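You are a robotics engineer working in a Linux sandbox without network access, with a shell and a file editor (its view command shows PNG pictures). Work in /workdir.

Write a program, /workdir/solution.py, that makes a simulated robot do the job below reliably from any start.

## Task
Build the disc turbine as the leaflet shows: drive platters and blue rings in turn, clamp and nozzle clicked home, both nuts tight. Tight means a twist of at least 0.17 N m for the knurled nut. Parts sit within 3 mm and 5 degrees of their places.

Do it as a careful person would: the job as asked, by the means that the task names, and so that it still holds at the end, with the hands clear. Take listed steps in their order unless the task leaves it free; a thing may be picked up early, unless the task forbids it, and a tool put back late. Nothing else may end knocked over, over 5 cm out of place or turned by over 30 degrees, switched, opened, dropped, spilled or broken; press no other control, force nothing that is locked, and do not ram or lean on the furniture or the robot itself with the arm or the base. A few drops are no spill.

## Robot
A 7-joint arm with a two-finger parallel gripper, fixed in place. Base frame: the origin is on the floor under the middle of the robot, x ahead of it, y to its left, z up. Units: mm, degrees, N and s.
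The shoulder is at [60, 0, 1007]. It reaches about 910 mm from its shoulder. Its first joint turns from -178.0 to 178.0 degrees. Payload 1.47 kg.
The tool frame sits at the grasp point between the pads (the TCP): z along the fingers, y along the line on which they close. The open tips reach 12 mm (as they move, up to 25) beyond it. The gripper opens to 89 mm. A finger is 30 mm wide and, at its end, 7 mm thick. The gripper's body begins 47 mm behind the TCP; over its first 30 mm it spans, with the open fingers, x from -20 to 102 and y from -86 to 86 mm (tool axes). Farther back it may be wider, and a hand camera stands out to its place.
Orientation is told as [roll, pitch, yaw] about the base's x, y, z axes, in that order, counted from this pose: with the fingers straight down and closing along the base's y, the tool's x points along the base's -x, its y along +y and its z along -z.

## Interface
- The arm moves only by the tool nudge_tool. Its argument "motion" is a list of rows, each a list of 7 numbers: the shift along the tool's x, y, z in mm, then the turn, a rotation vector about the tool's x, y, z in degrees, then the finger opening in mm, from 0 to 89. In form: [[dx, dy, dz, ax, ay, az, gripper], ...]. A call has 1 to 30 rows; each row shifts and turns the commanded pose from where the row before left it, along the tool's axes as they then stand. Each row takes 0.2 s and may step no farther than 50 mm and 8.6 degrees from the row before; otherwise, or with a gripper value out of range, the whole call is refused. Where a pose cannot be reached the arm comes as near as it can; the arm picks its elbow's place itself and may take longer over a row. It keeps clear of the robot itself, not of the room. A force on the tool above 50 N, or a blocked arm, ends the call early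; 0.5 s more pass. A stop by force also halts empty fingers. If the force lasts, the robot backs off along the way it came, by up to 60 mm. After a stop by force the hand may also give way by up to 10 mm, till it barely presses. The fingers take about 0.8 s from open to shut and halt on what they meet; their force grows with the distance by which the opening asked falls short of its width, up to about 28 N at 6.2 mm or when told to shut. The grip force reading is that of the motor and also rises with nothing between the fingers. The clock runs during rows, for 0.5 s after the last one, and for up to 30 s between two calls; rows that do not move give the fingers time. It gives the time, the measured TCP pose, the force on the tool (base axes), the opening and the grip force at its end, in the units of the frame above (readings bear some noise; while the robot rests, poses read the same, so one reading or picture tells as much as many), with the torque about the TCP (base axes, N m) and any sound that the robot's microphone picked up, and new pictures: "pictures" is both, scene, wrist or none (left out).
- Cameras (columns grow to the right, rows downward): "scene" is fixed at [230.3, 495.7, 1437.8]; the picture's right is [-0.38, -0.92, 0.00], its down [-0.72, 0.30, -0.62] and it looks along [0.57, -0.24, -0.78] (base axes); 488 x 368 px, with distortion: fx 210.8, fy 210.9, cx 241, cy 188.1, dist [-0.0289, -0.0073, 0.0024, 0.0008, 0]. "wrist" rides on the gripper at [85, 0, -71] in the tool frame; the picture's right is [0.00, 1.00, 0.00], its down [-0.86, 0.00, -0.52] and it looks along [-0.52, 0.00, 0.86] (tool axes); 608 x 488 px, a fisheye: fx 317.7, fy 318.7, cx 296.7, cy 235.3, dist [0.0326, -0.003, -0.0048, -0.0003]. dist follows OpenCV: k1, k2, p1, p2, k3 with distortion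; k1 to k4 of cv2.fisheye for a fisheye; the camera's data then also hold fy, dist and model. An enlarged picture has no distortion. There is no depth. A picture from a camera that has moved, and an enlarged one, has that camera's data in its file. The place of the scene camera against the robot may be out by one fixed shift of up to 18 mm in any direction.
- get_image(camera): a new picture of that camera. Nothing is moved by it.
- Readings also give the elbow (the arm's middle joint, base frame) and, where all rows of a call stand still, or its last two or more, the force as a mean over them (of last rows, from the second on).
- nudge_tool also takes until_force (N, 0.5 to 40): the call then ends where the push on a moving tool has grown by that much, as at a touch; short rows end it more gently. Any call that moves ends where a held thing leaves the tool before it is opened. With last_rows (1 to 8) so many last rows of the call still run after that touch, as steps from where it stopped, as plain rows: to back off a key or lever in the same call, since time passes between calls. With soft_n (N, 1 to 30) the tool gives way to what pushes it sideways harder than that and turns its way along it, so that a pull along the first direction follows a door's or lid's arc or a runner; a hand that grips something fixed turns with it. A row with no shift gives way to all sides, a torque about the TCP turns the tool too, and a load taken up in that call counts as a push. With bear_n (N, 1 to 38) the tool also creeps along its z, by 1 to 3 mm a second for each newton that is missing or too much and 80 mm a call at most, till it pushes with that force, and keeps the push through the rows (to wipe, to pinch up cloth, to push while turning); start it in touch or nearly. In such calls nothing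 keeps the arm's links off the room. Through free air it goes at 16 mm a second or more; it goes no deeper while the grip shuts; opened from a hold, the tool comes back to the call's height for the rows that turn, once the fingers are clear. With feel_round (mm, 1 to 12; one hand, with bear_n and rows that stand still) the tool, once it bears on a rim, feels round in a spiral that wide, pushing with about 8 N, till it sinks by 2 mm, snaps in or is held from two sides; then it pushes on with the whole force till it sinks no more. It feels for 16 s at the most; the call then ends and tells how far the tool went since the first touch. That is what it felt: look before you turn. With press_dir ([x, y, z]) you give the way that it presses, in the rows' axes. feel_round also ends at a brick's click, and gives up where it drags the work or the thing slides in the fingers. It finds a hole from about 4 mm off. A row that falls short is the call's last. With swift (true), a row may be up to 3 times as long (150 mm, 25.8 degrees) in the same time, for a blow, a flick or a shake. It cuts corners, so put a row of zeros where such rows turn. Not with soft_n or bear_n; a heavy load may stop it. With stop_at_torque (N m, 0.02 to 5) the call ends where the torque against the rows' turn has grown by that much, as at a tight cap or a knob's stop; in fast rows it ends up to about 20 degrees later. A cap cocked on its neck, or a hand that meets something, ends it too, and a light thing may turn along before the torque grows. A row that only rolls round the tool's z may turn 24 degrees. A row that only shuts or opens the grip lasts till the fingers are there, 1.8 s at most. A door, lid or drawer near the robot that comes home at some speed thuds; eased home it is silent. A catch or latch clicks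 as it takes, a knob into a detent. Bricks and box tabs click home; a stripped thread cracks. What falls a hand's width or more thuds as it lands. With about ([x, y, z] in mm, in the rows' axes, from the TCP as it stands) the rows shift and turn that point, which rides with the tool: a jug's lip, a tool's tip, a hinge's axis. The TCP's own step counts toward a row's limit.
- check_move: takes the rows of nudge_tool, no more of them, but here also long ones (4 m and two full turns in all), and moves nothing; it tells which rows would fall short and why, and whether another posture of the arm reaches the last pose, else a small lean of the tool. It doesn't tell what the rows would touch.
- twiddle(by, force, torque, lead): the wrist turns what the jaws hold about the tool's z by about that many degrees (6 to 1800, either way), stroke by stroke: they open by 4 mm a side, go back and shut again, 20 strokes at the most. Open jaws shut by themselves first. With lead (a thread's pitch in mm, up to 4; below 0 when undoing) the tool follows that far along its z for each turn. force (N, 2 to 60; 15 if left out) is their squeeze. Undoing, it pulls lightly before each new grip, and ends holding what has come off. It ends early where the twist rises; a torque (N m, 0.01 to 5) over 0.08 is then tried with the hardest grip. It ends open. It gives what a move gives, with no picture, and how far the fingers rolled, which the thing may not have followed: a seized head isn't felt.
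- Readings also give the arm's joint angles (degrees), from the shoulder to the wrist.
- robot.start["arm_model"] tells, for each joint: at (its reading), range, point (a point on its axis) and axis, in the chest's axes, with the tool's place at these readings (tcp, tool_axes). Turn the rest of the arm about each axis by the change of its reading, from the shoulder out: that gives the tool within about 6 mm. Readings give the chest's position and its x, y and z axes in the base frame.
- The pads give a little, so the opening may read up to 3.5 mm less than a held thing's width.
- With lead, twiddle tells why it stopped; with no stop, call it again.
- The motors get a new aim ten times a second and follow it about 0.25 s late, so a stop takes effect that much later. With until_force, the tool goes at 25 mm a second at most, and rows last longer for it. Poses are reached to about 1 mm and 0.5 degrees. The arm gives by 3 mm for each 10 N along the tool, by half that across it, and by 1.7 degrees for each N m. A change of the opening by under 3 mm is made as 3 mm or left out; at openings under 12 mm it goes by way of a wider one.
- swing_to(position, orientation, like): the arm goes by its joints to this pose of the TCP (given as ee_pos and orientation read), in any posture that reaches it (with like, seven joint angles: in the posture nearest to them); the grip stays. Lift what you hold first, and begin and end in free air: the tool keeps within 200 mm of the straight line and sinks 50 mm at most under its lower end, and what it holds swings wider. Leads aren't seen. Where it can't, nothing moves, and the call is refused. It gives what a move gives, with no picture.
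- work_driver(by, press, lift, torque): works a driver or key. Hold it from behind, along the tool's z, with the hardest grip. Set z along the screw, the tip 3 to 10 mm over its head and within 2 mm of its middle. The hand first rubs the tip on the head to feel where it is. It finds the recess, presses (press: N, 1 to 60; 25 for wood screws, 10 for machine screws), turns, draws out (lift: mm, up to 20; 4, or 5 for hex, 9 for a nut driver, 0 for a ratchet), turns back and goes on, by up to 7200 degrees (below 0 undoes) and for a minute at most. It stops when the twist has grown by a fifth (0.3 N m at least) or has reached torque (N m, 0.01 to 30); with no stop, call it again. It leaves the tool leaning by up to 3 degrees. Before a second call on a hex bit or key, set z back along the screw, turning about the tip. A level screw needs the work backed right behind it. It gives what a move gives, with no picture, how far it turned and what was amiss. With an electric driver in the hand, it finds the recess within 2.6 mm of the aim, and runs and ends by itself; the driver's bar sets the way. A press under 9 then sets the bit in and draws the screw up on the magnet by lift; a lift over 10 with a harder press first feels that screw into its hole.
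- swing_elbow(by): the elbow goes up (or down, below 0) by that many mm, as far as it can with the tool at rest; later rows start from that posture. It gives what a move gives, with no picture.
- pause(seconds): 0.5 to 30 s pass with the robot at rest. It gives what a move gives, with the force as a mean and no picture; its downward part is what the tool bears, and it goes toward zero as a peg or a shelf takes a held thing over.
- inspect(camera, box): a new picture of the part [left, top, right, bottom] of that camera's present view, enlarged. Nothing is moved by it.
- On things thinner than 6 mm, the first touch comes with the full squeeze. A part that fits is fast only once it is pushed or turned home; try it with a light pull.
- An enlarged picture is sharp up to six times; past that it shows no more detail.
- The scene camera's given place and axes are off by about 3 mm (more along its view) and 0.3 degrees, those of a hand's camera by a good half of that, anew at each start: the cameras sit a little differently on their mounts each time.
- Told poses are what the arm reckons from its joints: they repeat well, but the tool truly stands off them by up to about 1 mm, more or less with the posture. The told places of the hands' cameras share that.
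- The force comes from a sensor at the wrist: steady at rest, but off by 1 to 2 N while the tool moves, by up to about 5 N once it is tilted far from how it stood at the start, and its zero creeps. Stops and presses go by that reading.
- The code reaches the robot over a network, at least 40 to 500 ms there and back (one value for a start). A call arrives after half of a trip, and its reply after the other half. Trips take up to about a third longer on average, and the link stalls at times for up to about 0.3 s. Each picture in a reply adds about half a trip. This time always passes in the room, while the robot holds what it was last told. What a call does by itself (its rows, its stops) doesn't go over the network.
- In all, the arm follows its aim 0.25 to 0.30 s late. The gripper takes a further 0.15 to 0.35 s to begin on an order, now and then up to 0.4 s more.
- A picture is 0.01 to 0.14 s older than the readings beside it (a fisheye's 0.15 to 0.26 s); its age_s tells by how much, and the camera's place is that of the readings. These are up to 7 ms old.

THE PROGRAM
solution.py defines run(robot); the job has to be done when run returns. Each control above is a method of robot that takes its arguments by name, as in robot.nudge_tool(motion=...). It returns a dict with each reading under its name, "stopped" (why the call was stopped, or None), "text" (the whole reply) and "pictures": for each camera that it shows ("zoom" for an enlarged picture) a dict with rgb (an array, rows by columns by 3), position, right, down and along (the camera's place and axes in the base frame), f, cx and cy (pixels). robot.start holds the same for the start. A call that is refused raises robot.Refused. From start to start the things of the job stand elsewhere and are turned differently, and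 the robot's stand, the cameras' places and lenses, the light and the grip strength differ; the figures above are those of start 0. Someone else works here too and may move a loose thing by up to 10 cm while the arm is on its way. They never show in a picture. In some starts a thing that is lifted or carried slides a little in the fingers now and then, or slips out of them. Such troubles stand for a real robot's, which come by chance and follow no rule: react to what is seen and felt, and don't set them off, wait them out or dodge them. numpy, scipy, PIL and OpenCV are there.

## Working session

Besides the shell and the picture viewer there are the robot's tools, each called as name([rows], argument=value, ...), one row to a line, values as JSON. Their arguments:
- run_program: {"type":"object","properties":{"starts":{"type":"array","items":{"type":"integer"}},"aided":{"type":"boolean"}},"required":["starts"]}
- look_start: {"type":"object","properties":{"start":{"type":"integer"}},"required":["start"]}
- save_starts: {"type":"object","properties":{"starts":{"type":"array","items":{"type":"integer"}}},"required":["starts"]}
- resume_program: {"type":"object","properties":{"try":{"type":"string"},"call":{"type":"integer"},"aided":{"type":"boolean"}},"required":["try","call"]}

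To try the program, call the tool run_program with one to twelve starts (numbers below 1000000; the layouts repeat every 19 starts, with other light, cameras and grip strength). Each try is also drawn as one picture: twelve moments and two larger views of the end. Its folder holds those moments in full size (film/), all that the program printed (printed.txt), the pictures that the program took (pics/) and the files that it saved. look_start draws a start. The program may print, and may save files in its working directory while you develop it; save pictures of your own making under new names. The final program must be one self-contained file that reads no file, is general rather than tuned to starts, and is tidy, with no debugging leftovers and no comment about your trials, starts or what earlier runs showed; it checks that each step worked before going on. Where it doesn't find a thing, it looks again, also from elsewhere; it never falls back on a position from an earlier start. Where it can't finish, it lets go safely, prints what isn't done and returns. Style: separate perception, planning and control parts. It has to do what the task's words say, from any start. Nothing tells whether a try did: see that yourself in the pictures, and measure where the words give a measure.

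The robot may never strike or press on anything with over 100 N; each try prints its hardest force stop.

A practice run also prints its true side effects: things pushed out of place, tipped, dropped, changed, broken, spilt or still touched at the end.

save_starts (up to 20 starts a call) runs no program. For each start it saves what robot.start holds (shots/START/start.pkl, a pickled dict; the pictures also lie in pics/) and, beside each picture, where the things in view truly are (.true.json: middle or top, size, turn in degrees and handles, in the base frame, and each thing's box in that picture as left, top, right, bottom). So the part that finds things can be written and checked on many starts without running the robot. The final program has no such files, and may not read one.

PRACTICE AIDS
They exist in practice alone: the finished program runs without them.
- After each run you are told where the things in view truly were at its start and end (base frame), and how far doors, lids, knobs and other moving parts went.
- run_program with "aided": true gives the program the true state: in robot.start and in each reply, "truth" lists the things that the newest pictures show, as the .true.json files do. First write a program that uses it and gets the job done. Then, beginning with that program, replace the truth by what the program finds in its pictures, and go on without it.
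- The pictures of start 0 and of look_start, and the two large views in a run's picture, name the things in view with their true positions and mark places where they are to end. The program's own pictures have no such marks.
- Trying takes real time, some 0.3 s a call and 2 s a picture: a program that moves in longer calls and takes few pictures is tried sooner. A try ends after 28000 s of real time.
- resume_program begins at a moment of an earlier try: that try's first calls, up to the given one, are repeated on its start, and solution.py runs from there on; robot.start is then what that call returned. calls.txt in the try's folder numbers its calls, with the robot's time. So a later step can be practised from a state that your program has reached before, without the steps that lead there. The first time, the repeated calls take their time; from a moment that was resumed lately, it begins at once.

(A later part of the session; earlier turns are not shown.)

```bash
cd /workdir; cat src/g_plan.py
```

```text
# ======================================================================================
# Planning
# ======================================================================================

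TRAVEL_HEIGHT = BENCH_HEIGHT + 140  # of the TCP; any held part then passes over the studs
LEANS = np.arange(-30, 61, 5)
AWKWARD = 45.0  # cost from which a pose of the hand is too close to something, or to a limit of the arm


@dataclass(frozen=True)
class Step:
    """One part of the leaflet; its seat is told in the frame of the part that takes it."""
    name: str
    kind: Kind
    onto: Kind
    seat: tuple
    entry: float            # height of the part's underside at which it meets its pin or socket
    fastening: str = ""
    landing: float = 0.0    # how far short of its seat it rests until it is fastened

    @property
    def depth(self):
        return self.entry - self.seat[2]


def assembly_steps():
    steps, stack = [Step("hub", HUB, BASE, (0, 0, COLLAR_TOP), SPINDLE_TOP)], FLANGE_TOP
    for layer in range(PLATTER.count + RING.count):
        kind = RING if layer % 2 else PLATTER
        steps.append(Step(f"{kind.name} {layer // 2 + 1}", kind, HUB, (0, 0, stack), HUB_SHOULDER))
        stack += kind.shape.height + 0.05
    rim = PLATE_TOP + CASING_TOP
    return steps + [
        Step("clamp", CLAMP, HUB, (0, 0, stack + 0.5), HUB_TOP - 3.4, "press", 2.0),
        Step("casing", CASING, BASE, (0, 0, PLATE_TOP), STUD_TOP),
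        Step("nozzle", NOZZLE, CASING, (0, INLET_Y, INLET_TOP - SPIGOT_LENGTH - 0.5), INLET_TOP, "plug", 5.0),
        Step("cover", COVER, BASE, (0, 0, rim), STUD_TOP),
        Step("nut 1", NUT, BASE, (-STUD_X, 0, rim + COVER_THICKNESS), STUD_TOP, "thread", 6.0),
        Step("nut 2", NUT, BASE, (STUD_X, 0, rim + COVER_THICKNESS), STUD_TOP, "thread", 6.0)]


class Layout:
    """What stands where."""

    def __init__(self):
        self.bench, self.bench_map, self.base = BENCH_HEIGHT, None, None
        self.loose, self.fitted = [], []  # fitted parts are told in the frame of the turbine's base
        self.homes = np.zeros((0, 3))     # where the parts stood at first

    def things(self):
        fitted = [Thing(thing.kind, self.base.pose @ thing.pose, 1.0) for thing in self.fitted]
        return [self.base, *fitted, *self.loose]

    def seat_of(self, step):
        frame = next((thing.pose for thing in self.fitted if thing.kind is step.onto), np.eye(4))
        return self.base.pose @ upright(*frame[:3, 3], yaw_of(frame)) @ make_pose(step.seat)

    def add_fitted(self, thing):
        self.fitted.append(Thing(thing.kind, inverse(self.base.pose) @ thing.pose))

    def floor_under(self, thing):
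        """Height of what a part lies on; the pegs on which platters and rings wait leave room below them."""
        lowest = thing.points[:, 2].min()
        return self.bench if thing.kind.rest and abs(lowest - self.bench - thing.kind.rest) < 1.8 else lowest


def hand_axes(yaw, lean=0.0):
    """Fingers down, leaning about the line on which they close; a positive lean lifts the camera."""
    return turn((0, 0, yaw)) @ FINGERS_DOWN @ turn((0, lean, 0))


def hand_yaw(tool):
    return float(np.degrees(np.arctan2(-tool[0, 1], tool[1, 1])))


def slant_of(hold):
    """The lean of the hand at which a part with this pose in the tool frame is upright."""
    return float(np.degrees(np.arctan2(hold[0, 2], -hold[2, 2])))


def over(tool):
    return raised(tool, TRAVEL_HEIGHT - tool[2, 3])


def eased(count):
    """Shares of a way at which its steps end, for a gentle start and stop."""
    speed = np.minimum(np.minimum(np.arange(1, count + 1), np.arange(count, 0, -1)), 3)
    return np.cumsum(speed) / speed.sum()


def straight(start, goal, stride, gentle=False):
    """Poses on a straight line, up to its end."""
    gap = inverse(start) @ goal
    count = int(max(np.linalg.norm(gap[:3, 3]) / stride, np.linalg.norm(turn_vector(gap[:3, :3])) / 8.0)) + 1
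    shares = eased(count + 2) if gentle else np.arange(1, count + 1) / count
    return [between(start, goal, share) for share in shares]


class Workspace:
    """Where the hand can go. Its side is its turn from having the camera towards the shoulder."""

    def __init__(self, start):
        points, axes = (np.array(start["arm_model"][key], float) for key in ("point", "axis"))
        self.shoulder = np.array(start["chest position"]) + points[1] @ np.array(start["chest axes"])
        self.upper_arm, self.forearm = np.linalg.norm(points[[3, 5]] - points[[1, 3]], axis=1)
        self.crank = np.radians(angle_between(points[5] - points[3], axes[4]))
        hand = np.array(start["arm_model"]["tcp"]) - points[5]
        self.hand_length, self.wrist_offset = hand @ axes[6], np.linalg.norm(np.cross(hand, axes[6]))

    def polar(self, pose):
        x, y = pose[:2, 3] - self.shoulder[:2]
        return float(np.degrees(np.arctan2(y, x))), float(np.hypot(x, y))

    def side_of(self, tool):
        return (self.polar(tool)[0] - hand_yaw(tool)) % 360

    def pose_at(self, azimuth, radius, height, side, lean=0.0):
        position = self.shoulder * LEVEL + radius * heading(azimuth) + UP * height
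        return make_pose(position, hand_axes(azimuth - side, lean))

    def posture(self, tool):
        """By how many mm the arm, elbow up, could stretch further, and the angles of its three wrist joints."""
        fingers, forearm = tool[:3, 2], heading(self.polar(tool)[0]) - 0.5 * UP
        for _ in range(3):
            offset = self.wrist_offset * unit(forearm - fingers * (forearm @ fingers))
            wrist = tool[:3, 3] - self.hand_length * fingers - offset - self.shoulder
            distance, outwards = np.linalg.norm(wrist), unit(wrist * LEVEL)
            cosine = (self.forearm ** 2 + distance ** 2 - self.upper_arm ** 2) / (2 * self.forearm * distance)
            pitch = np.arcsin(wrist[2] / distance) - np.arccos(min(cosine, 1)) - self.crank
            forearm = np.cos(pitch) * outwards + np.sin(pitch) * UP
        hinge = np.cross(forearm, fingers)
        return (self.upper_arm + self.forearm - distance, angle_about(forearm, np.cross(UP, outwards), hinge),
                angle_between(forearm, fingers), angle_about(fingers, hinge, -tool[:3, 1]))

    def arc(self, start, goal, stride):
        """Poses on an arc round the shoulder, on which the wrist does not run into its end stop."""
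        def values(tool):
            lean = turn_vector(hand_axes(hand_yaw(tool)).T @ tool[:3, :3])
            return np.array([*self.polar(tool), tool[2, 3], self.side_of(tool), *lean])

        first, last = values(start), values(goal)
        change = last - first
        length = np.linalg.norm([np.radians(change[0]) * max(first[1], last[1]), *change[1:3]])
        angle = abs(change[0] - change[3]) + np.linalg.norm(change[4:])
        shares = eased(int(max(length / stride, angle / 8.0)) + 3)
        return [self.pose_at(*row[:4]) @ make_pose(axes=turn(row[4:])) for row in first + np.outer(shares, change)]

    def route(self, start, goal, stride):
        """The way to a pose; a hand that leans far is set upright for it."""
        def righted(tool):
            azimuth, radius = self.polar(tool)
            return self.pose_at(azimuth, min(radius, 640), tool[2, 3], np.clip(self.side_of(tool), 30, 330))

        turning = np.linalg.norm(turn_vector(start[:3, :3].T @ goal[:3, :3])) > 30 or flat_distance(start, goal) > 60
        stops = [start, *(righted(tool) for tool in (start, goal) if turning and lean_of(tool) > 22), goal]
        return [pose for a, b in zip(stops, stops[1:]) for pose in self.arc(a, b, stride)]


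@lru_cache(maxsize=None)
def hand_outline(opening):
    """Points on the outside of the fingers, and on the gripper, its camera and the wrist, in the tool frame."""
    tip = tip_reach(opening)

    def cloud(x, y, z):
        half = grid_of(x, y, z)[:, :3]
        return np.vstack([half, half * (1, -1, 1)])

    fingers = cloud(around(15, 5), opening / 2 + np.array([0, 4.5, 9]), tip - np.arange(5, 49, 6))
    links = cloud(around(18, 6), opening / 2 + np.arange(0, 43, 6), [tip - 52, tip - 65])
    body = cloud(np.arange(-20, 21, 8), np.arange(0, 50, 8), [-47])
    camera = cloud(np.arange(24, 105, 8), np.arange(0, 25, 8), [-48, -75])
    wrist = cloud([-42, 42], [0, 15, 30], np.arange(-240, -70, 20))
    return fingers, np.vstack([links, body, camera, wrist])


def opening_for(kind):
    return min(kind.width + 12, WIDEST_OPENING)


@dataclass
class Grasp:
    tool: np.ndarray   # where the hand takes the part
    cost: float


class Planner:
    """Chooses how the hand stands when it looks at a part, takes it, fits it or puts it down."""
    PAD = grid_of(around(14, 1), 0, np.arange(0.5, 20, 0.25))[:, :3]  # across a finger, and back from its tip

    def __init__(self, space, layout):
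        self.space, self.layout = space, layout

    def rating(self, opening):
        """A function that tells how awkward a pose of the hand is among the things as they now stand."""
        tree = cKDTree(np.vstack([carry(thing.pose, thing.kind.shape.skin) for thing in self.layout.things()]))
        bench_map = self.layout.bench_map

        def crowding(tool):
            fingers, body = (carry(tool, points) for points in hand_outline(round(opening)))
            gaps = np.array([tree.query(points, distance_upper_bound=20)[0].min() - margin
                             for points, margin in ((fingers, 0), (body, 4))])
            heights, overhang = body[:, 2] - self.layout.bench, bench_map.overhang(body)
            return (np.sum(100 * ramp(gaps, 4, 0) + 4 * ramp(gaps, 14, 4))
                    + 100 * ramp(heights.min(), 12, 4) + 25 * (bench_map.clutter(body) * ramp(heights, 52, 30)).max()
                    + 100 * ramp(overhang - np.maximum(0.5 * heights - 20, 0), 0, 20).max() + 0.1 * overhang.max())

        def strain(tool):
            spare, twist, bend, roll = np.array([self.space.posture(pose) for pose in (tool, over(tool))]).T
            play, near = 180 - np.abs(roll).max(), self.space.polar(tool)[1] < 400
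            wound = abs(roll[0] + 180 - self.space.side_of(tool)) > 120
            return (100 * ramp(spare.min(), 8, -10) + 6 * ramp(spare.min(), 20, 8)
                    + 100 * (ramp(play, 29, 10) + wound) + ((play - (90 if near else 60)) / 70) ** 2
                    + lean_of(tool) * (0.25 + 2 * ramp(bend.min(), 25, 12) + 2 * ramp(np.abs(twist).max(), 95, 120)))

        return lambda tool: crowding(tool) + strain(tool)

    def viewpoints(self, point):
        """Two poses from which the camera sees a point from different sides."""
        (azimuth, radius), cost = self.space.polar(make_pose(point)), self.rating(WIDEST_OPENING)
        return [min((self.space.pose_at(azimuth, reach, TRAVEL_HEIGHT + 20, side) for reach in range(280, 661, 20)),
                    key=lambda tool: cost(tool) + 0.1 * abs(self.space.polar(tool)[1] - radius))
                for side in (65, 295)]

    def closing_lines(self, thing):
        """Directions, square to a part's axis and nearly level, in which the fingers may close on it."""
        axis = thing.pose[:3, 2]
        if thing.kind.grip_yaws and (thing.kind is not NOZZLE or tilt_of(thing.pose) < 30):
            return [thing.pose[:3, :3] @ heading(yaw + 90) for yaw in thing.kind.grip_yaws]
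        level = unit(np.cross(axis + 1e-6 * heading(self.space.polar(thing.pose)[0]), UP))
        lines = [turn(axis * angle) @ level for angle in np.arange(0, 360, 7.5)]
        return [line for line in lines if abs(line[2]) < 0.3]

    def bite(self, thing, axes, lowest):
        """The pose in which the pads cover a part's waist best, and the area by which they do."""
        kind, axis = thing.kind, thing.pose[:3, 2]
        corners = np.stack([(self.PAD * (-1, 0, 1) + (x, 0, 0)) @ axes.T for x in (-16, 16)])
        allowed = thing.waist[2] + corners[..., 2] - abs(axes[2, 1]) * (kind.width / 2 + 7) >= lowest
        if axes[:, 2] @ axis < -0.2:
            allowed &= corners @ axis >= (kind.tips - kind.waist if tilt_of(thing.pose) < 55 else -17)
        area = (16 - np.abs(self.PAD[:, 0])) * self.PAD[:, 2] * allowed.all(0)
        across, _, back = self.PAD[area.argmax()]
        return make_pose(thing.waist - axes @ (across, 0, tip_reach(kind.width) - back), axes), area.max()

    def grasps(self, thing, floor):
        """Ways to take a part, the best first. A thin part that lies flat is pinched with the fingers' corners."""
        cost, top = self.rating(opening_for(thing.kind)), thing.points[:, 2].max()
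        fingers = hand_outline(round(opening_for(thing.kind)))[0]

        def grasp(line, lean):
            down = unit(line * line[2] - UP)
            axes = np.column_stack([np.cross(line, down), line, down]) @ turn((0, lean, 0))
            tool, area = self.bite(thing, axes, min(floor + 0.7, top - 3.5))
            slant = slant_of(inverse(tool) @ thing.pose)
            left_over = abs(slant - np.clip(slant, LEANS[0], LEANS[-1]))
            return Grasp(tool, cost(tool) + 5 * self.layout.bench_map.clutter(carry(tool, fingers)).mean()
                         + 30 / (area + 0.1) + 60 * (top - floor < 3) * ramp(abs(lean), 25, 10)
                         + 0.3 * abs(slant) + left_over + 30 * ramp(left_over, 0, thing.kind.steady))

        lines = self.closing_lines(thing)
        found = [grasp(line, 0) for line in lines]
        if tilt_of(thing.pose) > 3 or min(option.cost for option in found) > 14:
            found += [grasp(line, lean) for line in lines for lean in LEANS if lean]
        return sorted(found, key=lambda option: option.cost)

    def give(self, kind, tool):
        """Under a push the arm gives outwards; this is the cost of pads that do not face that way."""
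        return 6 * np.cos(np.radians(self.space.side_of(tool))) ** 2 if kind is NOZZLE else 0.0

    def fitting(self, kind, hold, seat, side, cost=None):
        """The best of the turns that a held part may have on its seat, as a pose, and its cost."""
        cost = cost or self.rating(opening_for(kind))

        def total(yaw):
            tool = seat @ upright(0, 0, 0, yaw) @ inverse(hold)
            extra = self.give(kind, tool) + 20 * bool(kind.period and yaw % min(kind.period, 180))
            if kind is CASING:  # its inlet has to stay within easy reach
                extra += 10 * ramp(self.space.polar(tool @ hold @ upright(0, INLET_Y, 0))[1], 620, 700)
            return cost(tool) + abs(self.space.side_of(tool) - side) / 100 + extra

        least, yaw = min((total(yaw), yaw) for yaw in range(0, 360, 180 if kind.period > 90 else 10))
        return upright(0, 0, 0, yaw), least

    def best_grasp(self, thing, seat, side):
        """The pose of the hand that suits both the place where a part lies and its seat."""
        cost = self.rating(opening_for(thing.kind))

        def total(grasp):
            grasp_side = self.space.side_of(grasp.tool)
            hold = inverse(grasp.tool) @ thing.pose
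            hidden = 2 * abs(hold[0, 0]) if thing.kind is COVER else 1.5 * hold[0, 1] if thing.kind is CASING else 0
            return (grasp.cost + hidden + abs(grasp_side - side) / 100
                    + min(self.fitting(thing.kind, hold, seat, grasp_side, cost)[1], 2 * AWKWARD))

        return min(self.grasps(thing, self.layout.floor_under(thing))[:24], key=total).tool

    def resting_place(self, kind, hold, start):
        """The pose of the hand that puts a held part on bare bench, as nearly upright as can be."""
        homes, cost = self.layout.homes, self.rating(opening_for(kind))
        spots = np.vstack([(share * homes[:, None] + (1 - share) * homes).reshape(-1, 3) for share in (0.1, 0.3, 0.45)])
        radius = np.linalg.norm((spots - self.space.shoulder)[:, :2], axis=1)
        gaps = [np.linalg.norm((spots - thing.waist)[:, :2], axis=1) - thing.kind.shape.radius
                for thing in self.layout.things()]
        merit = np.min([self.layout.bench_map.elbow_room(spots), *gaps], 0) - 0.2 * np.abs(radius - 500)
        options = []
        for spot in spots[np.argsort(-merit)[:30:3]]:
            for side in range(30, 331, 15):
                lean = np.clip(slant_of(hold), LEANS[0], LEANS[-1])
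                tool = self.space.pose_at(*self.space.polar(make_pose(spot)), 0, side, lean)
                tips = [(x, 0, tip_reach(kind.width)) for x in (-15, 15)]
                lowest = carry(tool, np.vstack([tips, carry(hold, kind.shape.points)]))[:, 2].min()
                options.append(raised(tool, self.layout.bench - lowest))
        return min(options, key=lambda tool: cost(tool) + flat_distance(tool, start) / 200)

    def pressing(self, point, opening, side):
        """The upright pose of the hand in which its finger tips rest on a point."""
        cost, place = self.rating(opening), self.space.polar(make_pose(point))
        tools = [self.space.pose_at(*place, point[2] + tip_reach(opening), other) for other in range(30, 331, 15)]
        return min(tools, key=lambda tool: cost(tool) + abs(self.space.side_of(tool) - side) / 100)

    def stroke(self, tool, back, forth):
        """The longest run of turns about the hand's axis, within the limits, that keeps it clear."""
        cost, runs = self.rating(opening_for(NUT)), [[]]
        angles = np.arange(back, forth + 1, 5.0)
        costs = [cost(tool @ upright(0, 0, 0, angle)) for angle in angles]
        for angle, value in zip(angles, costs):
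            if value < min(costs) + 15:
                runs[-1].append(angle)
            else:
                runs.append([])
        best = max(runs, key=lambda run: len(run) + 100 * any(abs(angle) <= 5 for angle in run))
        return best[0], best[-1]
```

```bash
cd /workdir; cat src/h_arm.py src/i_scout.py
```

```text
# ======================================================================================
# Control
# ======================================================================================

class Setback(Exception):
    """Something did not go as planned, and may be tried again."""


class Defeat(Exception):
    """The job cannot be finished."""


class Arm:
    """Moves the hand and keeps its latest readings. Its aim is the pose that was last commanded."""

    def __init__(self, robot, space):
        self.robot, self.space, self.reply = robot, space, robot.start
        self.aim, self.opening, self.sounds = self.pose, WIDEST_OPENING, ""

    @property
    def pose(self):
        axes = Rotation.from_euler("xyz", self.reply["orientation"], degrees=True).as_matrix() @ FINGERS_DOWN
        return make_pose(self.reply["ee_pos"], axes)

    @property
    def side(self):
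        return self.space.side_of(self.aim)

    @property
    def width(self):
        return float(np.clip(self.reply["width"], 0, WIDEST_OPENING))

    @property
    def force(self):
        return np.array(self.reply.get("mean force", self.reply["wrist_force"]), float)

    @property
    def joints(self):
        return self.reply["joint angles"]

    @property
    def clicked(self):
        """Whether a catch was heard to take, and not to let go again."""
        return self.sounds.rfind("snap") > self.sounds.rfind("pop")

    def holds(self, kind):
        return abs(self.width - kind.width) < 4 and "left the tool" not in str(self.reply["stopped"])

    def call(self, control, **arguments):
        try:
            self.reply = control(**arguments)
        except self.robot.Refused as refusal:
            raise Setback(refusal) from None
        self.sounds += f" {self.reply.get('heard', '')}"

    def follow(self, poses, openings=None, **options):
        """Runs through the poses; gives the reason for stopping early, or an empty text."""
        openings = openings or [self.opening] * len(poses)
        for first in range(0, len(poses), 30):
            way = [self.aim, *poses[first:first + 30]]
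            steps = [inverse(a) @ b for a, b in zip(way, way[1:])]
            rows = [[*step[:3, 3], *turn_vector(step[:3, :3]), opening] for step, opening in zip(steps, openings[first:])]
            self.call(self.robot.nudge_tool, motion=np.round(rows, 5).tolist(), **options)
            self.aim, self.opening = way[-1], rows[-1][-1]
            reason = self.reply["stopped"] or next((key for key in self.reply if key.startswith("out of reach")), "")
            if reason:
                self.aim = nearest_on(way, self.pose) if "row's line" in reason else self.pose
                return reason
        return ""

    def run(self, poses, rest=2):
        """Runs through free air, and stands still for some rows so that pictures are sharp."""
        reason = self.follow(poses + poses[-1:] * rest)
        if reason:
            raise Setback(reason)
        self.aim = between(self.aim, self.pose, 0.2)

    def rise(self, rest=0):
        self.run(straight(self.aim, over(self.aim), 25, gentle=True), rest)

    def travel(self, goal, stride=45):
        self.run(self.space.route(self.aim, goal, stride))

    def probe(self, *legs, force=6.0):
        """Feels its way along straight legs, each given as its end and its stride; tells whether it touched."""
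        poses = [self.aim]
        for goal, stride in legs:
            poses += straight(poses[-1], goal, stride)
        reason = self.follow(poses[1:], until_force=force)
        if reason and "force" not in reason:
            raise Setback(reason)
        return bool(reason)

    def lower(self, goal, *legs, force=6.0):
        """Comes straight down towards a pose, by legs that end at heights over it; gives the height reached."""
        above = raised(goal, self.aim[2, 3] - goal[2, 3])
        legs = [(raised(goal, height), stride) for height, stride in legs if goal[2, 3] + height < above[2, 3]]
        self.probe((above, 4.9), *legs, force=force)
        return self.pose[2, 3] - goal[2, 3]

    def ease_off(self):
        """Takes the load off whatever the hand presses on."""
        if np.linalg.norm(self.aim[:3, 3] - self.pose[:3, 3]) > 1.5:
            self.follow(straight(self.aim, self.pose, 4.0))

    def grip(self, opening):
        self.follow([self.aim], [float(opening)])

    def swing_to(self, goal):
        """Goes to an upright pose in free air, with the elbow up."""
        orientation = Rotation.from_matrix(goal[:3, :3] @ FINGERS_DOWN).as_euler("xyz", degrees=True)
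        like = [self.space.polar(goal)[0], 0, 0, 110, 0, 70, self.space.side_of(goal) - 180]
        self.call(self.robot.swing_to, position=goal[:3, 3].tolist(), orientation=orientation.tolist(), like=like)
        self.aim = self.pose

    def unwind(self, towards, limit=60.0):
        """Brings the elbow back up, facing a place, if the arm has twisted by more than the limit."""
        if max(abs(self.joints[2]), abs(self.joints[4]) - 1.5 * lean_of(self.aim)) >= limit or self.joints[5] < 0:
            home = self.space.pose_at(self.space.polar(towards)[0], 490, TRAVEL_HEIGHT + 100, np.clip(self.side, 90, 270))
            self.follow(self.space.route(self.aim, home, 40))
            self.swing_to(home)


ARCS = ((490, 90), (530, 270), (380, 60), (420, 300))  # from which to look over the bench: radius and hand's side
LEAST_LEAD = 0.17  # score in whole pictures from which a candidate is worth a closer look


class Scout:
    """Moves the camera about to learn what stands where."""

    def __init__(self, arm, eyes, planner):
        self.arm, self.eyes, self.planner = arm, eyes, planner
        self.space, self.layout = planner.space, planner.layout
        self.first_top = None

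    def lookouts(self, radius, side):
        azimuths = sorted(range(-60, 101, 20), reverse=self.space.polar(self.arm.pose)[0] > 20)
        return [self.space.pose_at(azimuth, radius, TRAVEL_HEIGHT + 70, side, 10) for azimuth in azimuths]

    def sweep(self, radius, side):
        """Whole pictures from an arc over the bench."""
        self.arm.opening, views = WIDEST_OPENING, []
        for lookout in self.lookouts(radius, side):
            with suppress(Setback):
                self.arm.travel(lookout)
            views.append(self.eyes.whole())
        return views

    def survey(self):
        """Finds the turbine's base, calibrates the camera on it, and finds the parts."""
        self.arm.swing_to(raised(self.lookouts(*ARCS[0])[0], 30))
        for arc in ARCS:
            views = self.sweep(*arc)
            for base in find_things(TopView(views), BASE, BENCH_HEIGHT)[:2]:
                with suppress(Setback):
                    self.calibrate(base)
                    return self.take_stock(TopView([view.corrected(self.eyes.mount_error) for view in views]))
                self.arm.rise()
        raise Defeat("the turbine's base was not found")

    def take_stock(self, top):
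        layout, self.first_top = self.layout, top
        for kind in KINDS[1:]:
            found = find_things(top, kind, layout.bench, layout.things())
            layout.loose += [thing for thing in found[:kind.count] if thing.score > LEAST_LEAD]
        layout.homes = np.array([thing.pose[:3, 3] for thing in layout.things() if thing.score > 0.3])
        layout.bench_map = BenchMap(top, layout.bench, layout.things(), self.space.shoulder)

    def calibrate(self, base):
        """Measures the base from four sides and by touch; this also tells how the camera sits on its mount."""
        self.arm.unwind(base.pose, 0)
        (azimuth, radius), views, sightings = self.space.polar(base.pose), [], []
        self.arm.opening = WIDEST_OPENING
        for side in (45, 115, 245, 315):
            self.arm.travel(self.space.pose_at(azimuth, np.clip(radius - 20, 280, 625), TRAVEL_HEIGHT, side))
            views.append(self.eyes.enlarged(base.points))
            sightings.append(self.eyes.measure(base, [], 9.0, views[-1], (5, 5, 5, 0.02, 0.02, 10)))
            if not sightings[-1].seen:
                raise Setback("this is not the base")
        bench = self.feel_bench(calibrate_camera(views, sightings, BENCH_HEIGHT)[1])
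        self.eyes.mount_error, pose = calibrate_camera(views, sightings, bench)
        self.layout.bench, self.layout.base = bench, Thing(BASE, pose, 1.0)

    def feel_bench(self, base_pose):
        """The height of the bench, from a touch on the base's plate."""
        spot = min((self.space.polar(base_pose @ upright(0, y, 0)) for y in (-37, 37)), key=lambda polar: polar[1])
        self.arm.opening = 14.0
        height = PLATE_TOP + tip_reach(self.arm.opening)
        touch = self.space.pose_at(*spot, BENCH_HEIGHT + height, 300)
        self.arm.travel(over(touch))
        if not self.arm.probe((raised(touch, 12), 4.9), (raised(touch, -10), 1.0), force=3.0):
            raise Setback("the base was not felt")
        bench = self.arm.pose[2, 3] - height
        self.arm.rise()
        return bench

    def track_base(self, held):
        """Measures the base anew past a held part; tells whether it still stands about where it stood."""
        base = self.layout.base
        view, others = self.eyes.enlarged(base.points), [*self.layout.things()[1:], held]
        near, wide = (self.eyes.measure(base, others, span, view) for span in (0, 5))
        fresh = wide if wide.score > near.score + 0.15 else near
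        if not fresh.seen:
            fresh = self.eyes.measure(self.eyes.measure_pushed(base), [held], 9.0)
        if fresh.seen:
            self.layout.base = Thing(BASE, upright(*fresh.pose[:2, 3], self.layout.bench, yaw_of(fresh.pose)), 1.0)
        return flat_distance(base.pose, self.layout.base.pose) < 6

    def examine(self, kind, point, span):
        """Looks from two sides for a part that lies in any way near a point."""
        heights, reach = self.layout.bench + np.array([0, 85]), span + kind.shape.radius
        corners = grid_of((-reach, reach), (-reach, reach), heights)[:, :3] + point * LEVEL
        self.arm.opening, views = WIDEST_OPENING, []
        self.arm.unwind(make_pose(point))
        for tool in self.planner.viewpoints(point)[::1 if self.arm.side < 180 else -1]:
            with suppress(Setback):
                self.arm.travel(tool)
            views.append(self.eyes.enlarged(corners, 0))
        return find_stray(views, kind, point, span, heights, self.layout.things())

    def leads(self, kind, last_place):
        """Yields places where a part may be, the likeliest first, and how far off each may be."""
        if last_place is not None:
            yield last_place, 35.0
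        for arc in ARCS:
            top, bench = TopView(self.sweep(*arc), self.first_top.white), self.layout.bench
            self.arm.unwind(self.layout.base.pose, 0)
            known = [thing for thing in self.layout.things() if thing.score > 0.3 or thing.kind is kind]
            points = [thing.face for thing in find_things(top, kind, bench, known)[:3] if thing.score > LEAST_LEAD]
            changes = [lead for height in (5, 22, 45) for lead in top.changes(kind, bench + height, self.first_top, known)]
            points[1:1] = [point for point, _ in sorted(changes, key=lambda lead: -lead[1])]
            for index, point in enumerate(points):
                if all(np.linalg.norm((point - other)[:2]) > 18 for other in points[:index]):
                    yield point, 22.0

    def search(self, kind, last_place):
        """Finds a part that is not where it should be."""
        for point, span in self.leads(kind, last_place):
            thing = self.examine(kind, point, span)
            if thing.seen:
                return thing
        raise Defeat(f"the {kind.name} was not found")
```

```bash
cd /workdir; cat src/j_task.py; cat dev/wrap.py dev/e8.py
```

```text
ATTEMPTS = 10
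TIGHT_TWIST = 0.28  # N m
ENTRY_SHIFTS = [np.zeros(3)] * 2 + [radius * heading(137.5 * k) for k, radius in enumerate(np.linspace(0.5, 1.6, 9))]


class Builder:
    """Does the steps of the leaflet, and checks each."""

    def __init__(self, robot):
        self.layout, space = Layout(), Workspace(robot.start)
        self.arm = Arm(robot, space)
        self.eyes = Eyes(robot, self.arm)
        self.planner = Planner(space, self.layout)
        self.scout = Scout(self.arm, self.eyes, self.planner)
        self.steps = assembly_steps()
        self.held = None        # the part between the fingers, told in the tool frame
        self.on_seat = False    # whether the present part is on its pin or in its socket
        self.last_place = None  # where it was last known to be

    def build(self):
        self.scout.survey()
        while self.steps:
            self.complete(self.steps[0])
            self.steps.pop(0)

    def complete(self, step):
        self.on_seat, self.last_place, self.arm.sounds = False, None, ""
        for attempt in range(ATTEMPTS):
            try:
                self.arm.unwind(self.layout.base.pose)
                if not self.on_seat:
                    self.fetch(step)
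                if not self.on_seat:
                    self.insert(step)
                if step.fastening:
                    self.fasten(step)
                self.release()
                return self.check(step, tolerance=min(1.8 + 0.4 * attempt, 3.0))
            except Setback as setback:
                print(f"{step.name}: {setback}")
                self.retreat(step)
        raise Defeat(f"the {step.name} could not be fitted")

    def retreat(self, step):
        """Gets the hand back to travel height after a setback."""
        with suppress(Setback):
            if self.held and (self.on_seat or not self.arm.holds(step.kind)):
                self.on_seat = flat_distance(self.arm.pose @ self.held.pose, self.layout.seat_of(step)) < 6
                self.release()
            self.arm.rise(rest=2)

    def withdraw(self):
        """Puts down what the hand still holds and takes it clear."""
        with suppress(Setback):
            if self.held:
                self.set_down()
        self.arm.follow(straight(self.arm.aim, raised(over(self.arm.aim), 60), 25, gentle=True))

    # ---- taking a part ----

    def fetch(self, step):
        """Gets hold of the part so that it can be fitted; one that lies on its side is first stood up."""
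        for _ in range(4):
            if not self.held:
                thing = self.locate(step)
                if self.on_seat:
                    return
                self.take(thing, self.layout.seat_of(step))
            _, cost = self.planner.fitting(step.kind, self.held.pose, self.layout.seat_of(step), self.arm.side)
            slant = slant_of(self.held.pose)
            if tilt_of(self.arm.aim @ self.held.pose) < 8 or (cost < AWKWARD and LEANS[0] - 5 < slant < LEANS[-1] + 5):
                return
            self.set_down()
        raise Setback("it could not be stood up")

    def locate(self, step):
        """The part for a step: the one that was begun with, if there is one, else the nearest."""
        waiting = [thing for thing in self.layout.loose if thing.kind is step.kind]
        if self.last_place is None and waiting:
            thing = min(waiting, key=lambda thing: self.planner.space.polar(thing.pose)[1])
            self.layout.loose.remove(thing)
            return thing
        thing = self.scout.search(step.kind, self.last_place)
        gap = thing.pose[:3, 3] - self.layout.seat_of(step)[:3, 3]
        self.on_seat = np.linalg.norm(gap[:2]) < 2.5 and gap[2] < step.landing + 1.8 and tilt_of(thing.pose) < 10
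        return thing

    def sight(self, thing, span):
        self.last_place = thing.waist
        thing = self.eyes.measure(thing, self.layout.things(), span)
        if not thing.seen:
            raise Setback("it is no longer where it was seen")
        return thing

    def take(self, thing, seat):
        self.last_place, self.arm.opening = thing.waist, opening_for(thing.kind)
        tool = self.planner.best_grasp(thing, seat, self.arm.side)
        hold = inverse(tool) @ thing.pose
        self.arm.travel(over(tool))
        thing = self.sight(thing, 9.0)
        if thing.kind is NOZZLE:  # its flats show only from near by
            hold = inverse(self.planner.best_grasp(thing, seat, self.arm.side)) @ thing.pose
            self.arm.travel(over(thing.pose @ inverse(hold)))
        tool = thing.pose @ inverse(hold)
        clearance = thing.points[:, 2].max() + 35 - tool[2, 3]
        if self.arm.lower(tool, (clearance, 4.9), (clearance, 1), (clearance, 1)) > clearance + 3:
            raise Setback("the hand met something")
        thing = self.sight(thing, 3.0)
        self.close_on(thing, thing.pose @ inverse(hold))
        lifted = raised(self.arm.aim, 9)
        self.arm.run(straight(self.arm.aim, lifted, 3.1) + straight(lifted, over(lifted), 20, gentle=True), rest=0)

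    def close_on(self, thing, tool):
        if self.arm.lower(tool, (5, 4.9), (0, 2.0)) > 2.5:
            raise Setback("the fingers met something")
        self.arm.grip(PLATTER.width - 9 if thing.kind is PLATTER else 0)  # shut fingers would reach under a platter
        hold = inverse(self.arm.pose) @ thing.pose
        hold[1, 3] -= carry(inverse(self.arm.pose), thing.waist)[1]
        self.held = Thing(thing.kind, hold)
        if not self.arm.holds(thing.kind):
            raise Setback("the fingers did not close on it")

    def release(self):
        if self.held:
            self.last_place = carry(self.arm.pose, self.held.waist)
            self.arm.grip(opening_for(self.held.kind))
            self.held = None
            self.arm.rise(rest=2)

    def look_at_held(self):
        """Measures how the part now sits between the fingers."""
        kind = self.held.kind
        if not self.arm.holds(kind):
            raise Setback("it has slipped out")
        held = self.eyes.measure_held(kind, self.held.pose, 4)
        if held.score < 1.2 * kind.likeness:
            held = max(held, self.eyes.measure_held(kind, self.held.pose, 11), key=lambda thing: thing.score)
        if held.score > 0.7 * kind.likeness:
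            self.held.pose = inverse(self.arm.pose) @ held.pose
        return Thing(kind, self.arm.pose @ self.held.pose)

    def set_down(self):
        for _ in range(2):
            self.look_at_held()
            tool = self.planner.resting_place(self.held.kind, self.held.pose, self.arm.aim)
            self.arm.travel(over(tool), 30)
        if self.arm.lower(tool, (12, 4.9), (-6, 0.8), force=3.5) > 5:
            raise Setback("the place for putting it down is not free")
        self.release()

    # ---- fitting it ----

    def insert(self, step):
        """Brings the held part over its seat and lowers it; where it meets the pin's end, it is aimed anew."""
        for _ in range(3):
            spin, _ = self.planner.fitting(step.kind, self.held.pose, self.layout.seat_of(step), self.arm.side)
            self.arm.travel(over(self.layout.seat_of(step) @ spin @ inverse(self.held.pose)), 30)
            if self.scout.track_base(self.look_at_held()):
                break
        legs = [(step.depth + 3, 4.9), (step.landing - 6, 1.0)]
        if step.depth > 13:
            legs[1:1] = [(step.depth - 3, 1.0), (4, 3.0)]
        for shift in ENTRY_SHIFTS:
            tool = shifted(self.layout.seat_of(step) @ spin @ inverse(self.held.pose), shift)
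            short = self.arm.lower(tool, *legs)
            if step.landing + 3 < short < step.depth - 3:
                short = self.arm.lower(tool, *legs)
            if short < max(step.depth - 3, (step.depth + step.landing) / 2, 3.3):
                self.arm.ease_off()
                self.on_seat = True
                return
            self.arm.run(straight(self.arm.aim, raised(self.arm.aim, 6), 3.1))
            self.look_at_held()
        raise Setback("it did not go in")

    def fasten(self, step):
        """Brings a part that is on its pin or in its socket home."""
        if step.fastening == "thread":
            if not self.held or lean_of(self.arm.aim) > 3:
                self.regrip(step)
            return self.screw_down()
        if step.fastening == "plug" and not self.arm.clicked:  # it has to be held, for it does not stand by itself
            if not self.held:
                self.regrip(step)
            self.push_home()
        self.release()
        for _ in range(3):
            if not self.arm.clicked:
                self.press_on_top(step)
        if not self.arm.clicked:
            print(f"{step.name}: no click was heard under the full push")

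    def sight_on_seat(self, step):
        """The part of this step as it sits on its pin or in its socket."""
        seat = self.layout.seat_of(step)
        if lean_of(self.arm.aim) > 15 or flat_distance(self.arm.aim, seat) > 30:
            self.arm.travel(self.planner.viewpoints(seat[:3, 3])[self.arm.side > 180])
        thing = self.eyes.measure_seated(step.kind, seat, step.depth, self.layout.things())
        if not thing.seen or tilt_of(thing.pose) > 12 or any(map(thing.is_same, self.layout.things())):
            self.on_seat, self.last_place = False, seat[:3, 3]
            raise Setback("it is not on its seat")
        return thing

    def regrip(self, step):
        """Takes a part that is on its seat with upright fingers, and bears on it."""
        self.release()
        thing = self.sight_on_seat(step)
        thing.pose = upright(*thing.waist[:2], thing.pose[2, 3], yaw_of(thing.pose))
        tool = min(self.planner.grasps(thing, self.layout.bench),
                   key=lambda grasp: grasp.cost + 5 * lean_of(grasp.tool) + self.planner.give(step.kind, grasp.tool)).tool
        self.arm.opening = opening_for(step.kind)
        self.arm.travel(over(tool))
        self.close_on(thing, tool)
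        self.arm.probe((raised(self.arm.aim, self.layout.seat_of(step)[2, 3] - thing.pose[2, 3] - 6), 1.0), force=5.0)
        self.arm.ease_off()

    def press_on_top(self, step):
        """Presses a part home with the finger tips."""
        thing = self.sight_on_seat(step)
        self.arm.opening = 16.0 if step.kind is CLAMP else 0.0
        tool = self.planner.pressing(carry(thing.pose, UP * step.kind.shape.height), self.arm.opening, self.arm.side)
        self.arm.travel(over(tool))
        if self.arm.lower(tool, (4, 4.9), (-4, 1.0), force=4.0) > 4:
            raise Setback("the fingers met something")
        self.push_home()
        self.arm.rise()
        self.arm.grip(opening_for(step.kind))

    def push_home(self):
        """Pushes in stages till a click is heard, steering against the arm's sideways give to keep the push straight."""
        start = self.arm.pose
        inwards = -heading(self.planner.space.polar(start)[0])
        for _ in range(12):
            if self.arm.clicked or self.arm.force[2] > 33 or start[2, 3] - self.arm.pose[2, 3] > 8:
                break
            steer = (0.7 * (start[:3, 3] - self.arm.pose[:3, 3]) + 0.3 * self.arm.force) * LEVEL
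            if self.arm.follow(straight(self.arm.aim, shifted(self.arm.aim, steer + inwards - 2.5 * UP), 2.0)):
                break
        self.arm.ease_off()

    def screw_down(self):
        """Runs the nut down with a light grip, stroke by stroke, and tightens it with a firm one."""
        start, axis, roll = self.arm.aim, make_pose(self.held.waist), self.arm.joints[6]
        back, forth = self.planner.stroke(start, -140 - roll, 140 - roll)
        middle, light, sunk = (back + forth) / 2, self.arm.width - 1.6, 0.0

        def rolled(last, stride):
            first = middle + wrap(yaw_of(inverse(start) @ self.arm.aim) - middle)
            angles = np.linspace(first, last, int(abs(last - first) / stride) + 2)
            return [start @ axis @ upright(0, 0, sunk, angle) @ inverse(axis) for angle in angles]

        def stroke(opening, last, stride, torque):
            poses = [self.arm.aim, *rolled(back, 23.5)]
            reason = self.arm.follow(poses + poses[-1:] * 2, [NUT.width + 7] * (len(poses) + 1) + [opening])
            reason = reason or self.arm.follow(rolled(last, stride)[1:], stop_at_torque=torque)
            if reason and "torque" not in reason:
                raise Setback(reason)
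            return bool(reason)

        while sunk < 9 and not stroke(light, forth, 23.5, 0.07):
            sunk += THREAD_PITCH * (forth - back) / 360
        if not any(stroke(0.0, min(back + 58, forth), 2.0, TIGHT_TWIST) for _ in range(4)):
            raise Setback("it did not come tight")

    def check(self, step, tolerance):
        thing = self.sight_on_seat(step)
        gap = thing.pose[:3, 3] - self.layout.seat_of(step)[:3, 3]
        if np.linalg.norm(gap[:2]) > 3 or abs(gap[2]) > tolerance or tilt_of(thing.pose) > 4.5:
            if not step.fastening:
                self.regrip(step)
            raise Setback("it does not sit right")
        self.layout.add_fitted(thing)


def run(robot):
    builder = Builder(robot)
    try:
        builder.build()
        print("The turbine is built.")
    except (Setback, Defeat) as reason:
        print(f"Giving up: {reason}. Not done: {', '.join(step.name for step in builder.steps)}.")
    builder.withdraw()


# ---------------- development wrapper ----------------
import pickle as _pk, time as _tm, re as _re, traceback as _tb
np.set_printoptions(precision=2, suppress=True, linewidth=200)
_LOG, _IMS = [], []
_STD = ('time_s','ee_pos','orientation','wrist_force','ft_torque','width','grip_force','joint angles','elbow','chest','joints allow')
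_TR = {}
def _truth(r):
    out = []
    for t in r.get('truth') or []:
        if 'centre' not in t: continue
        p = np.array([*t['centre'], t.get('tilt', 0)], float); old = _TR.setdefault(t['name'], [])
        if not any(np.linalg.norm(q - p) < 1.5 for q in old):
            old.append(p)
            if len(_LOG) > 24: out.append(f"{t['name']} {p.astype(int).tolist()} y{t.get('yaw')}")
    if out: print('       truth', '; '.join(out))
class _Proxy:
    def __init__(s, r): s._r = r; s.start = r.start; s.Refused = r.Refused; _LOG.append(('start', {}, s._slim(r.start)))
    def _slim(s, r):
        r = dict(r); r['pictures'] = {k: {**p, 'rgb': cv2.imencode('.png', p['rgb'])[1]} for k, p in (r.get('pictures') or {}).items()}
        return r
    def __getattr__(s, name):
        f = getattr(s._r, name)
        def call(**kw):
            _t = _tm.time(); r = f(**kw); _t = _tm.time() - _t; _LOG.append((name, kw, s._slim(r)))
            a = {k: (len(v) if k == 'motion' else np.round(v, 2).tolist() if not isinstance(v, str) else v) for k, v in kw.items()}
            extra = ' | '.join(l for l in r['text'].splitlines() if l.strip() and not l.startswith(_STD))
            if name in ('inspect', 'get_image'): print(f'#{len(_LOG)-1} r{_t:.0f} {name}'); _truth(r)
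            elif 'ee_pos' not in r: print(f'#{len(_LOG)-1} {name} {a} {extra}')
            else: print(f"#{len(_LOG)-1} r{_t:.0f} {name} {a} t={r.get('time_s')} p={r['ee_pos']} o={r['orientation']} F={r['wrist_force']} T={r['ft_torque']} w={r['width']} g={r['grip_force']} J={np.rint(r['joint angles']).astype(int).tolist()} {extra}")
            return r
        return call
def _spy(name):
    f = getattr(Matcher, name)
    def g(self, guesses, *a, **k):
        pose, score = f(self, guesses, *a, **k)
        if len(self.views) == 1 and self.views[0].fisheye is None:
            nm = next((q.name for q in KINDS if q.shape is self.shape), '?')
            d = self.change_between(guesses[len(guesses)//2], pose)
            print(f'     fit {nm} score {score:.2f} at {pose[:3,3]} yaw {yaw_of(pose):.1f} tilt {tilt_of(pose):.1f} change {d}')
            _IMS.append(cv2.resize(overlay(self.views[0], [(self.shape, pose)], 2, False, self.blockers, f'#{len(_LOG)-1} {nm} {score:.2f}'), (400, 400), interpolation=cv2.INTER_AREA))
        return pose, score
    setattr(Matcher, name, g)
_spy('best_fit')
_cal = calibrate_camera
def calibrate_camera(*a):
    e, b = _cal(*a); print('     mount', e[:3,3], turn_vector(e[:3,:3]), 'base', b[:3,3], round(yaw_of(b), 2)); return e, b
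def _after(obj, name, show):
    f = getattr(obj, name)
    def g(self, *a, **k):
        t = _tm.time(); r = f(self, *a, **k); show(self, a, r, _tm.time() - t); return r
    setattr(obj, name, g)
_complete = Builder.complete
def _c(self, step): print('==', step.name); return _complete(self, step)
Builder.complete = _c
_after(Arm, 'lower', lambda s, a, r, t: print('   lower', (s.pose[:3,3] - a[0][:3,3]).round(1)))
_after(Builder, 'sight_on_seat', lambda s, a, r, t: print('   error', r.pose[:3,3] - s.layout.seat_of(a[0])[:3,3], round(tilt_of(r.pose), 1)))
_after(Scout, 'take_stock', lambda s, a, r, t: print('   stock', ' '.join(f'{q.kind.name[:3]}{q.pose[:2,3].round().astype(int).tolist()}{q.score:.2f}' for q in s.layout.things())))
_after(Planner, 'grasps', lambda s, a, r, t: print(f'   grasps {len(r)} cost {r[0].cost:.1f} lean {lean_of(r[0].tool):.0f} side {s.space.side_of(r[0].tool):.0f} {t:.1f}s'))
_stray, _STRAYS = find_stray, []
def find_stray(views, kind, point, span, heights, known):
    t = _tm.time(); r = _stray(views, kind, point, span, heights, known)
    print(f'   stray {kind.name} near {point.round()} score {r.score:.2f} mid {carry(r.pose, (0,0,kind.shape.height/2))} tilt {tilt_of(r.pose):.0f} {_tm.time()-t:.0f}s')
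    _STRAYS.append(dict(call=len(_LOG)-1, views=[(cv2.imencode('.png', v.rgb)[1], v.focal, v.centre, v.camera, v.blockers[0][1]) for v in views], kind=kind.name, point=point, span=span, heights=heights, known=[(q.kind.name, q.pose, q.score) for q in known], truth=[t for e in _LOG[-4:] for t in e[2].get('truth') or []]))
    for v in views: _IMS.append(cv2.resize(overlay(v, [(kind.shape, r.pose)], 2, False, blockers_near(point, known), f'#{len(_LOG)-1} stray {kind.name} {r.score:.2f}'), (400, 400), interpolation=cv2.INTER_AREA))
    return r
_run = run
def run(robot):
    t0 = _tm.time()
    try: _run(_Proxy(robot))
    except Exception: print(_tb.format_exc())
    finally:
        _pk.dump(_LOG, open('log.pkl', 'wb')); _pk.dump(_STRAYS, open('strays.pkl', 'wb'))
        for i in range(0, len(_IMS), 20): sheet(_IMS[i:i+20], f'fits{i//20}.jpg', 5, 400)
        print(" "*1990, "real", round(_tm.time()-t0), "calls", len(_LOG))


def run(robot):
    import os
    s = int(os.getcwd().split('start')[-1]); rng = np.random.default_rng(s)
    b = Builder(robot); a = b.arm
    names = [['hub', 'platter 1', 'ring 1', 'platter 2', 'ring 2', 'clamp'], ['casing', 'nozzle', 'cover', 'nut 1', 'nut 2']][s % 2]
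    b.scout.survey()
    state = {'n': None}
    follow = a.follow
    def dropping(poses, openings=None, **o):
        if state['n'] is not None and b.held and len(poses) > 3:
            state['n'] -= 1
            if state['n'] < 0:
                state['n'] = None
                k = int(rng.integers(3, min(len(poses), 12 if o else 25)))
                follow(poses[:k + 2], ([a.opening] * (k - 1) + [opening_for(b.held.kind)] * 3)[:len(poses)], **o)
                a.call(robot.pause, seconds=2); b.eyes.whole()
                print(f'drop: at {a.pose[:3,3].round()}')
                return 'dropped for the test'
        return follow(poses, openings, **o)
    a.follow = dropping
    screw = b.screw_down
    def torque_test():
        global TIGHT_TWIST
        for TIGHT_TWIST in (0.28, 0.4, 0.6):
            print('torque:', TIGHT_TWIST); screw(); b.eyes.measure(b.layout.base, b.layout.things()[1:], 3)
    for st in [q for q in b.steps if q.name in names]:
        state['n'] = int(rng.choice([0, 1, 1, 2]))
        b.screw_down = torque_test if st.name == 'nut 2' and s % 4 == 1 else (lambda: None)
        if st.kind is NUT: b.check = lambda step, tolerance: b.layout.add_fitted(b.sight_on_seat(step))
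        try: b.complete(st)
        except Defeat as e:
            print('defeat:', e)
            if st.kind in (HUB, CASING): break
            b.withdraw()

ARCS = ARCS[:2]
ATTEMPTS = 7
```

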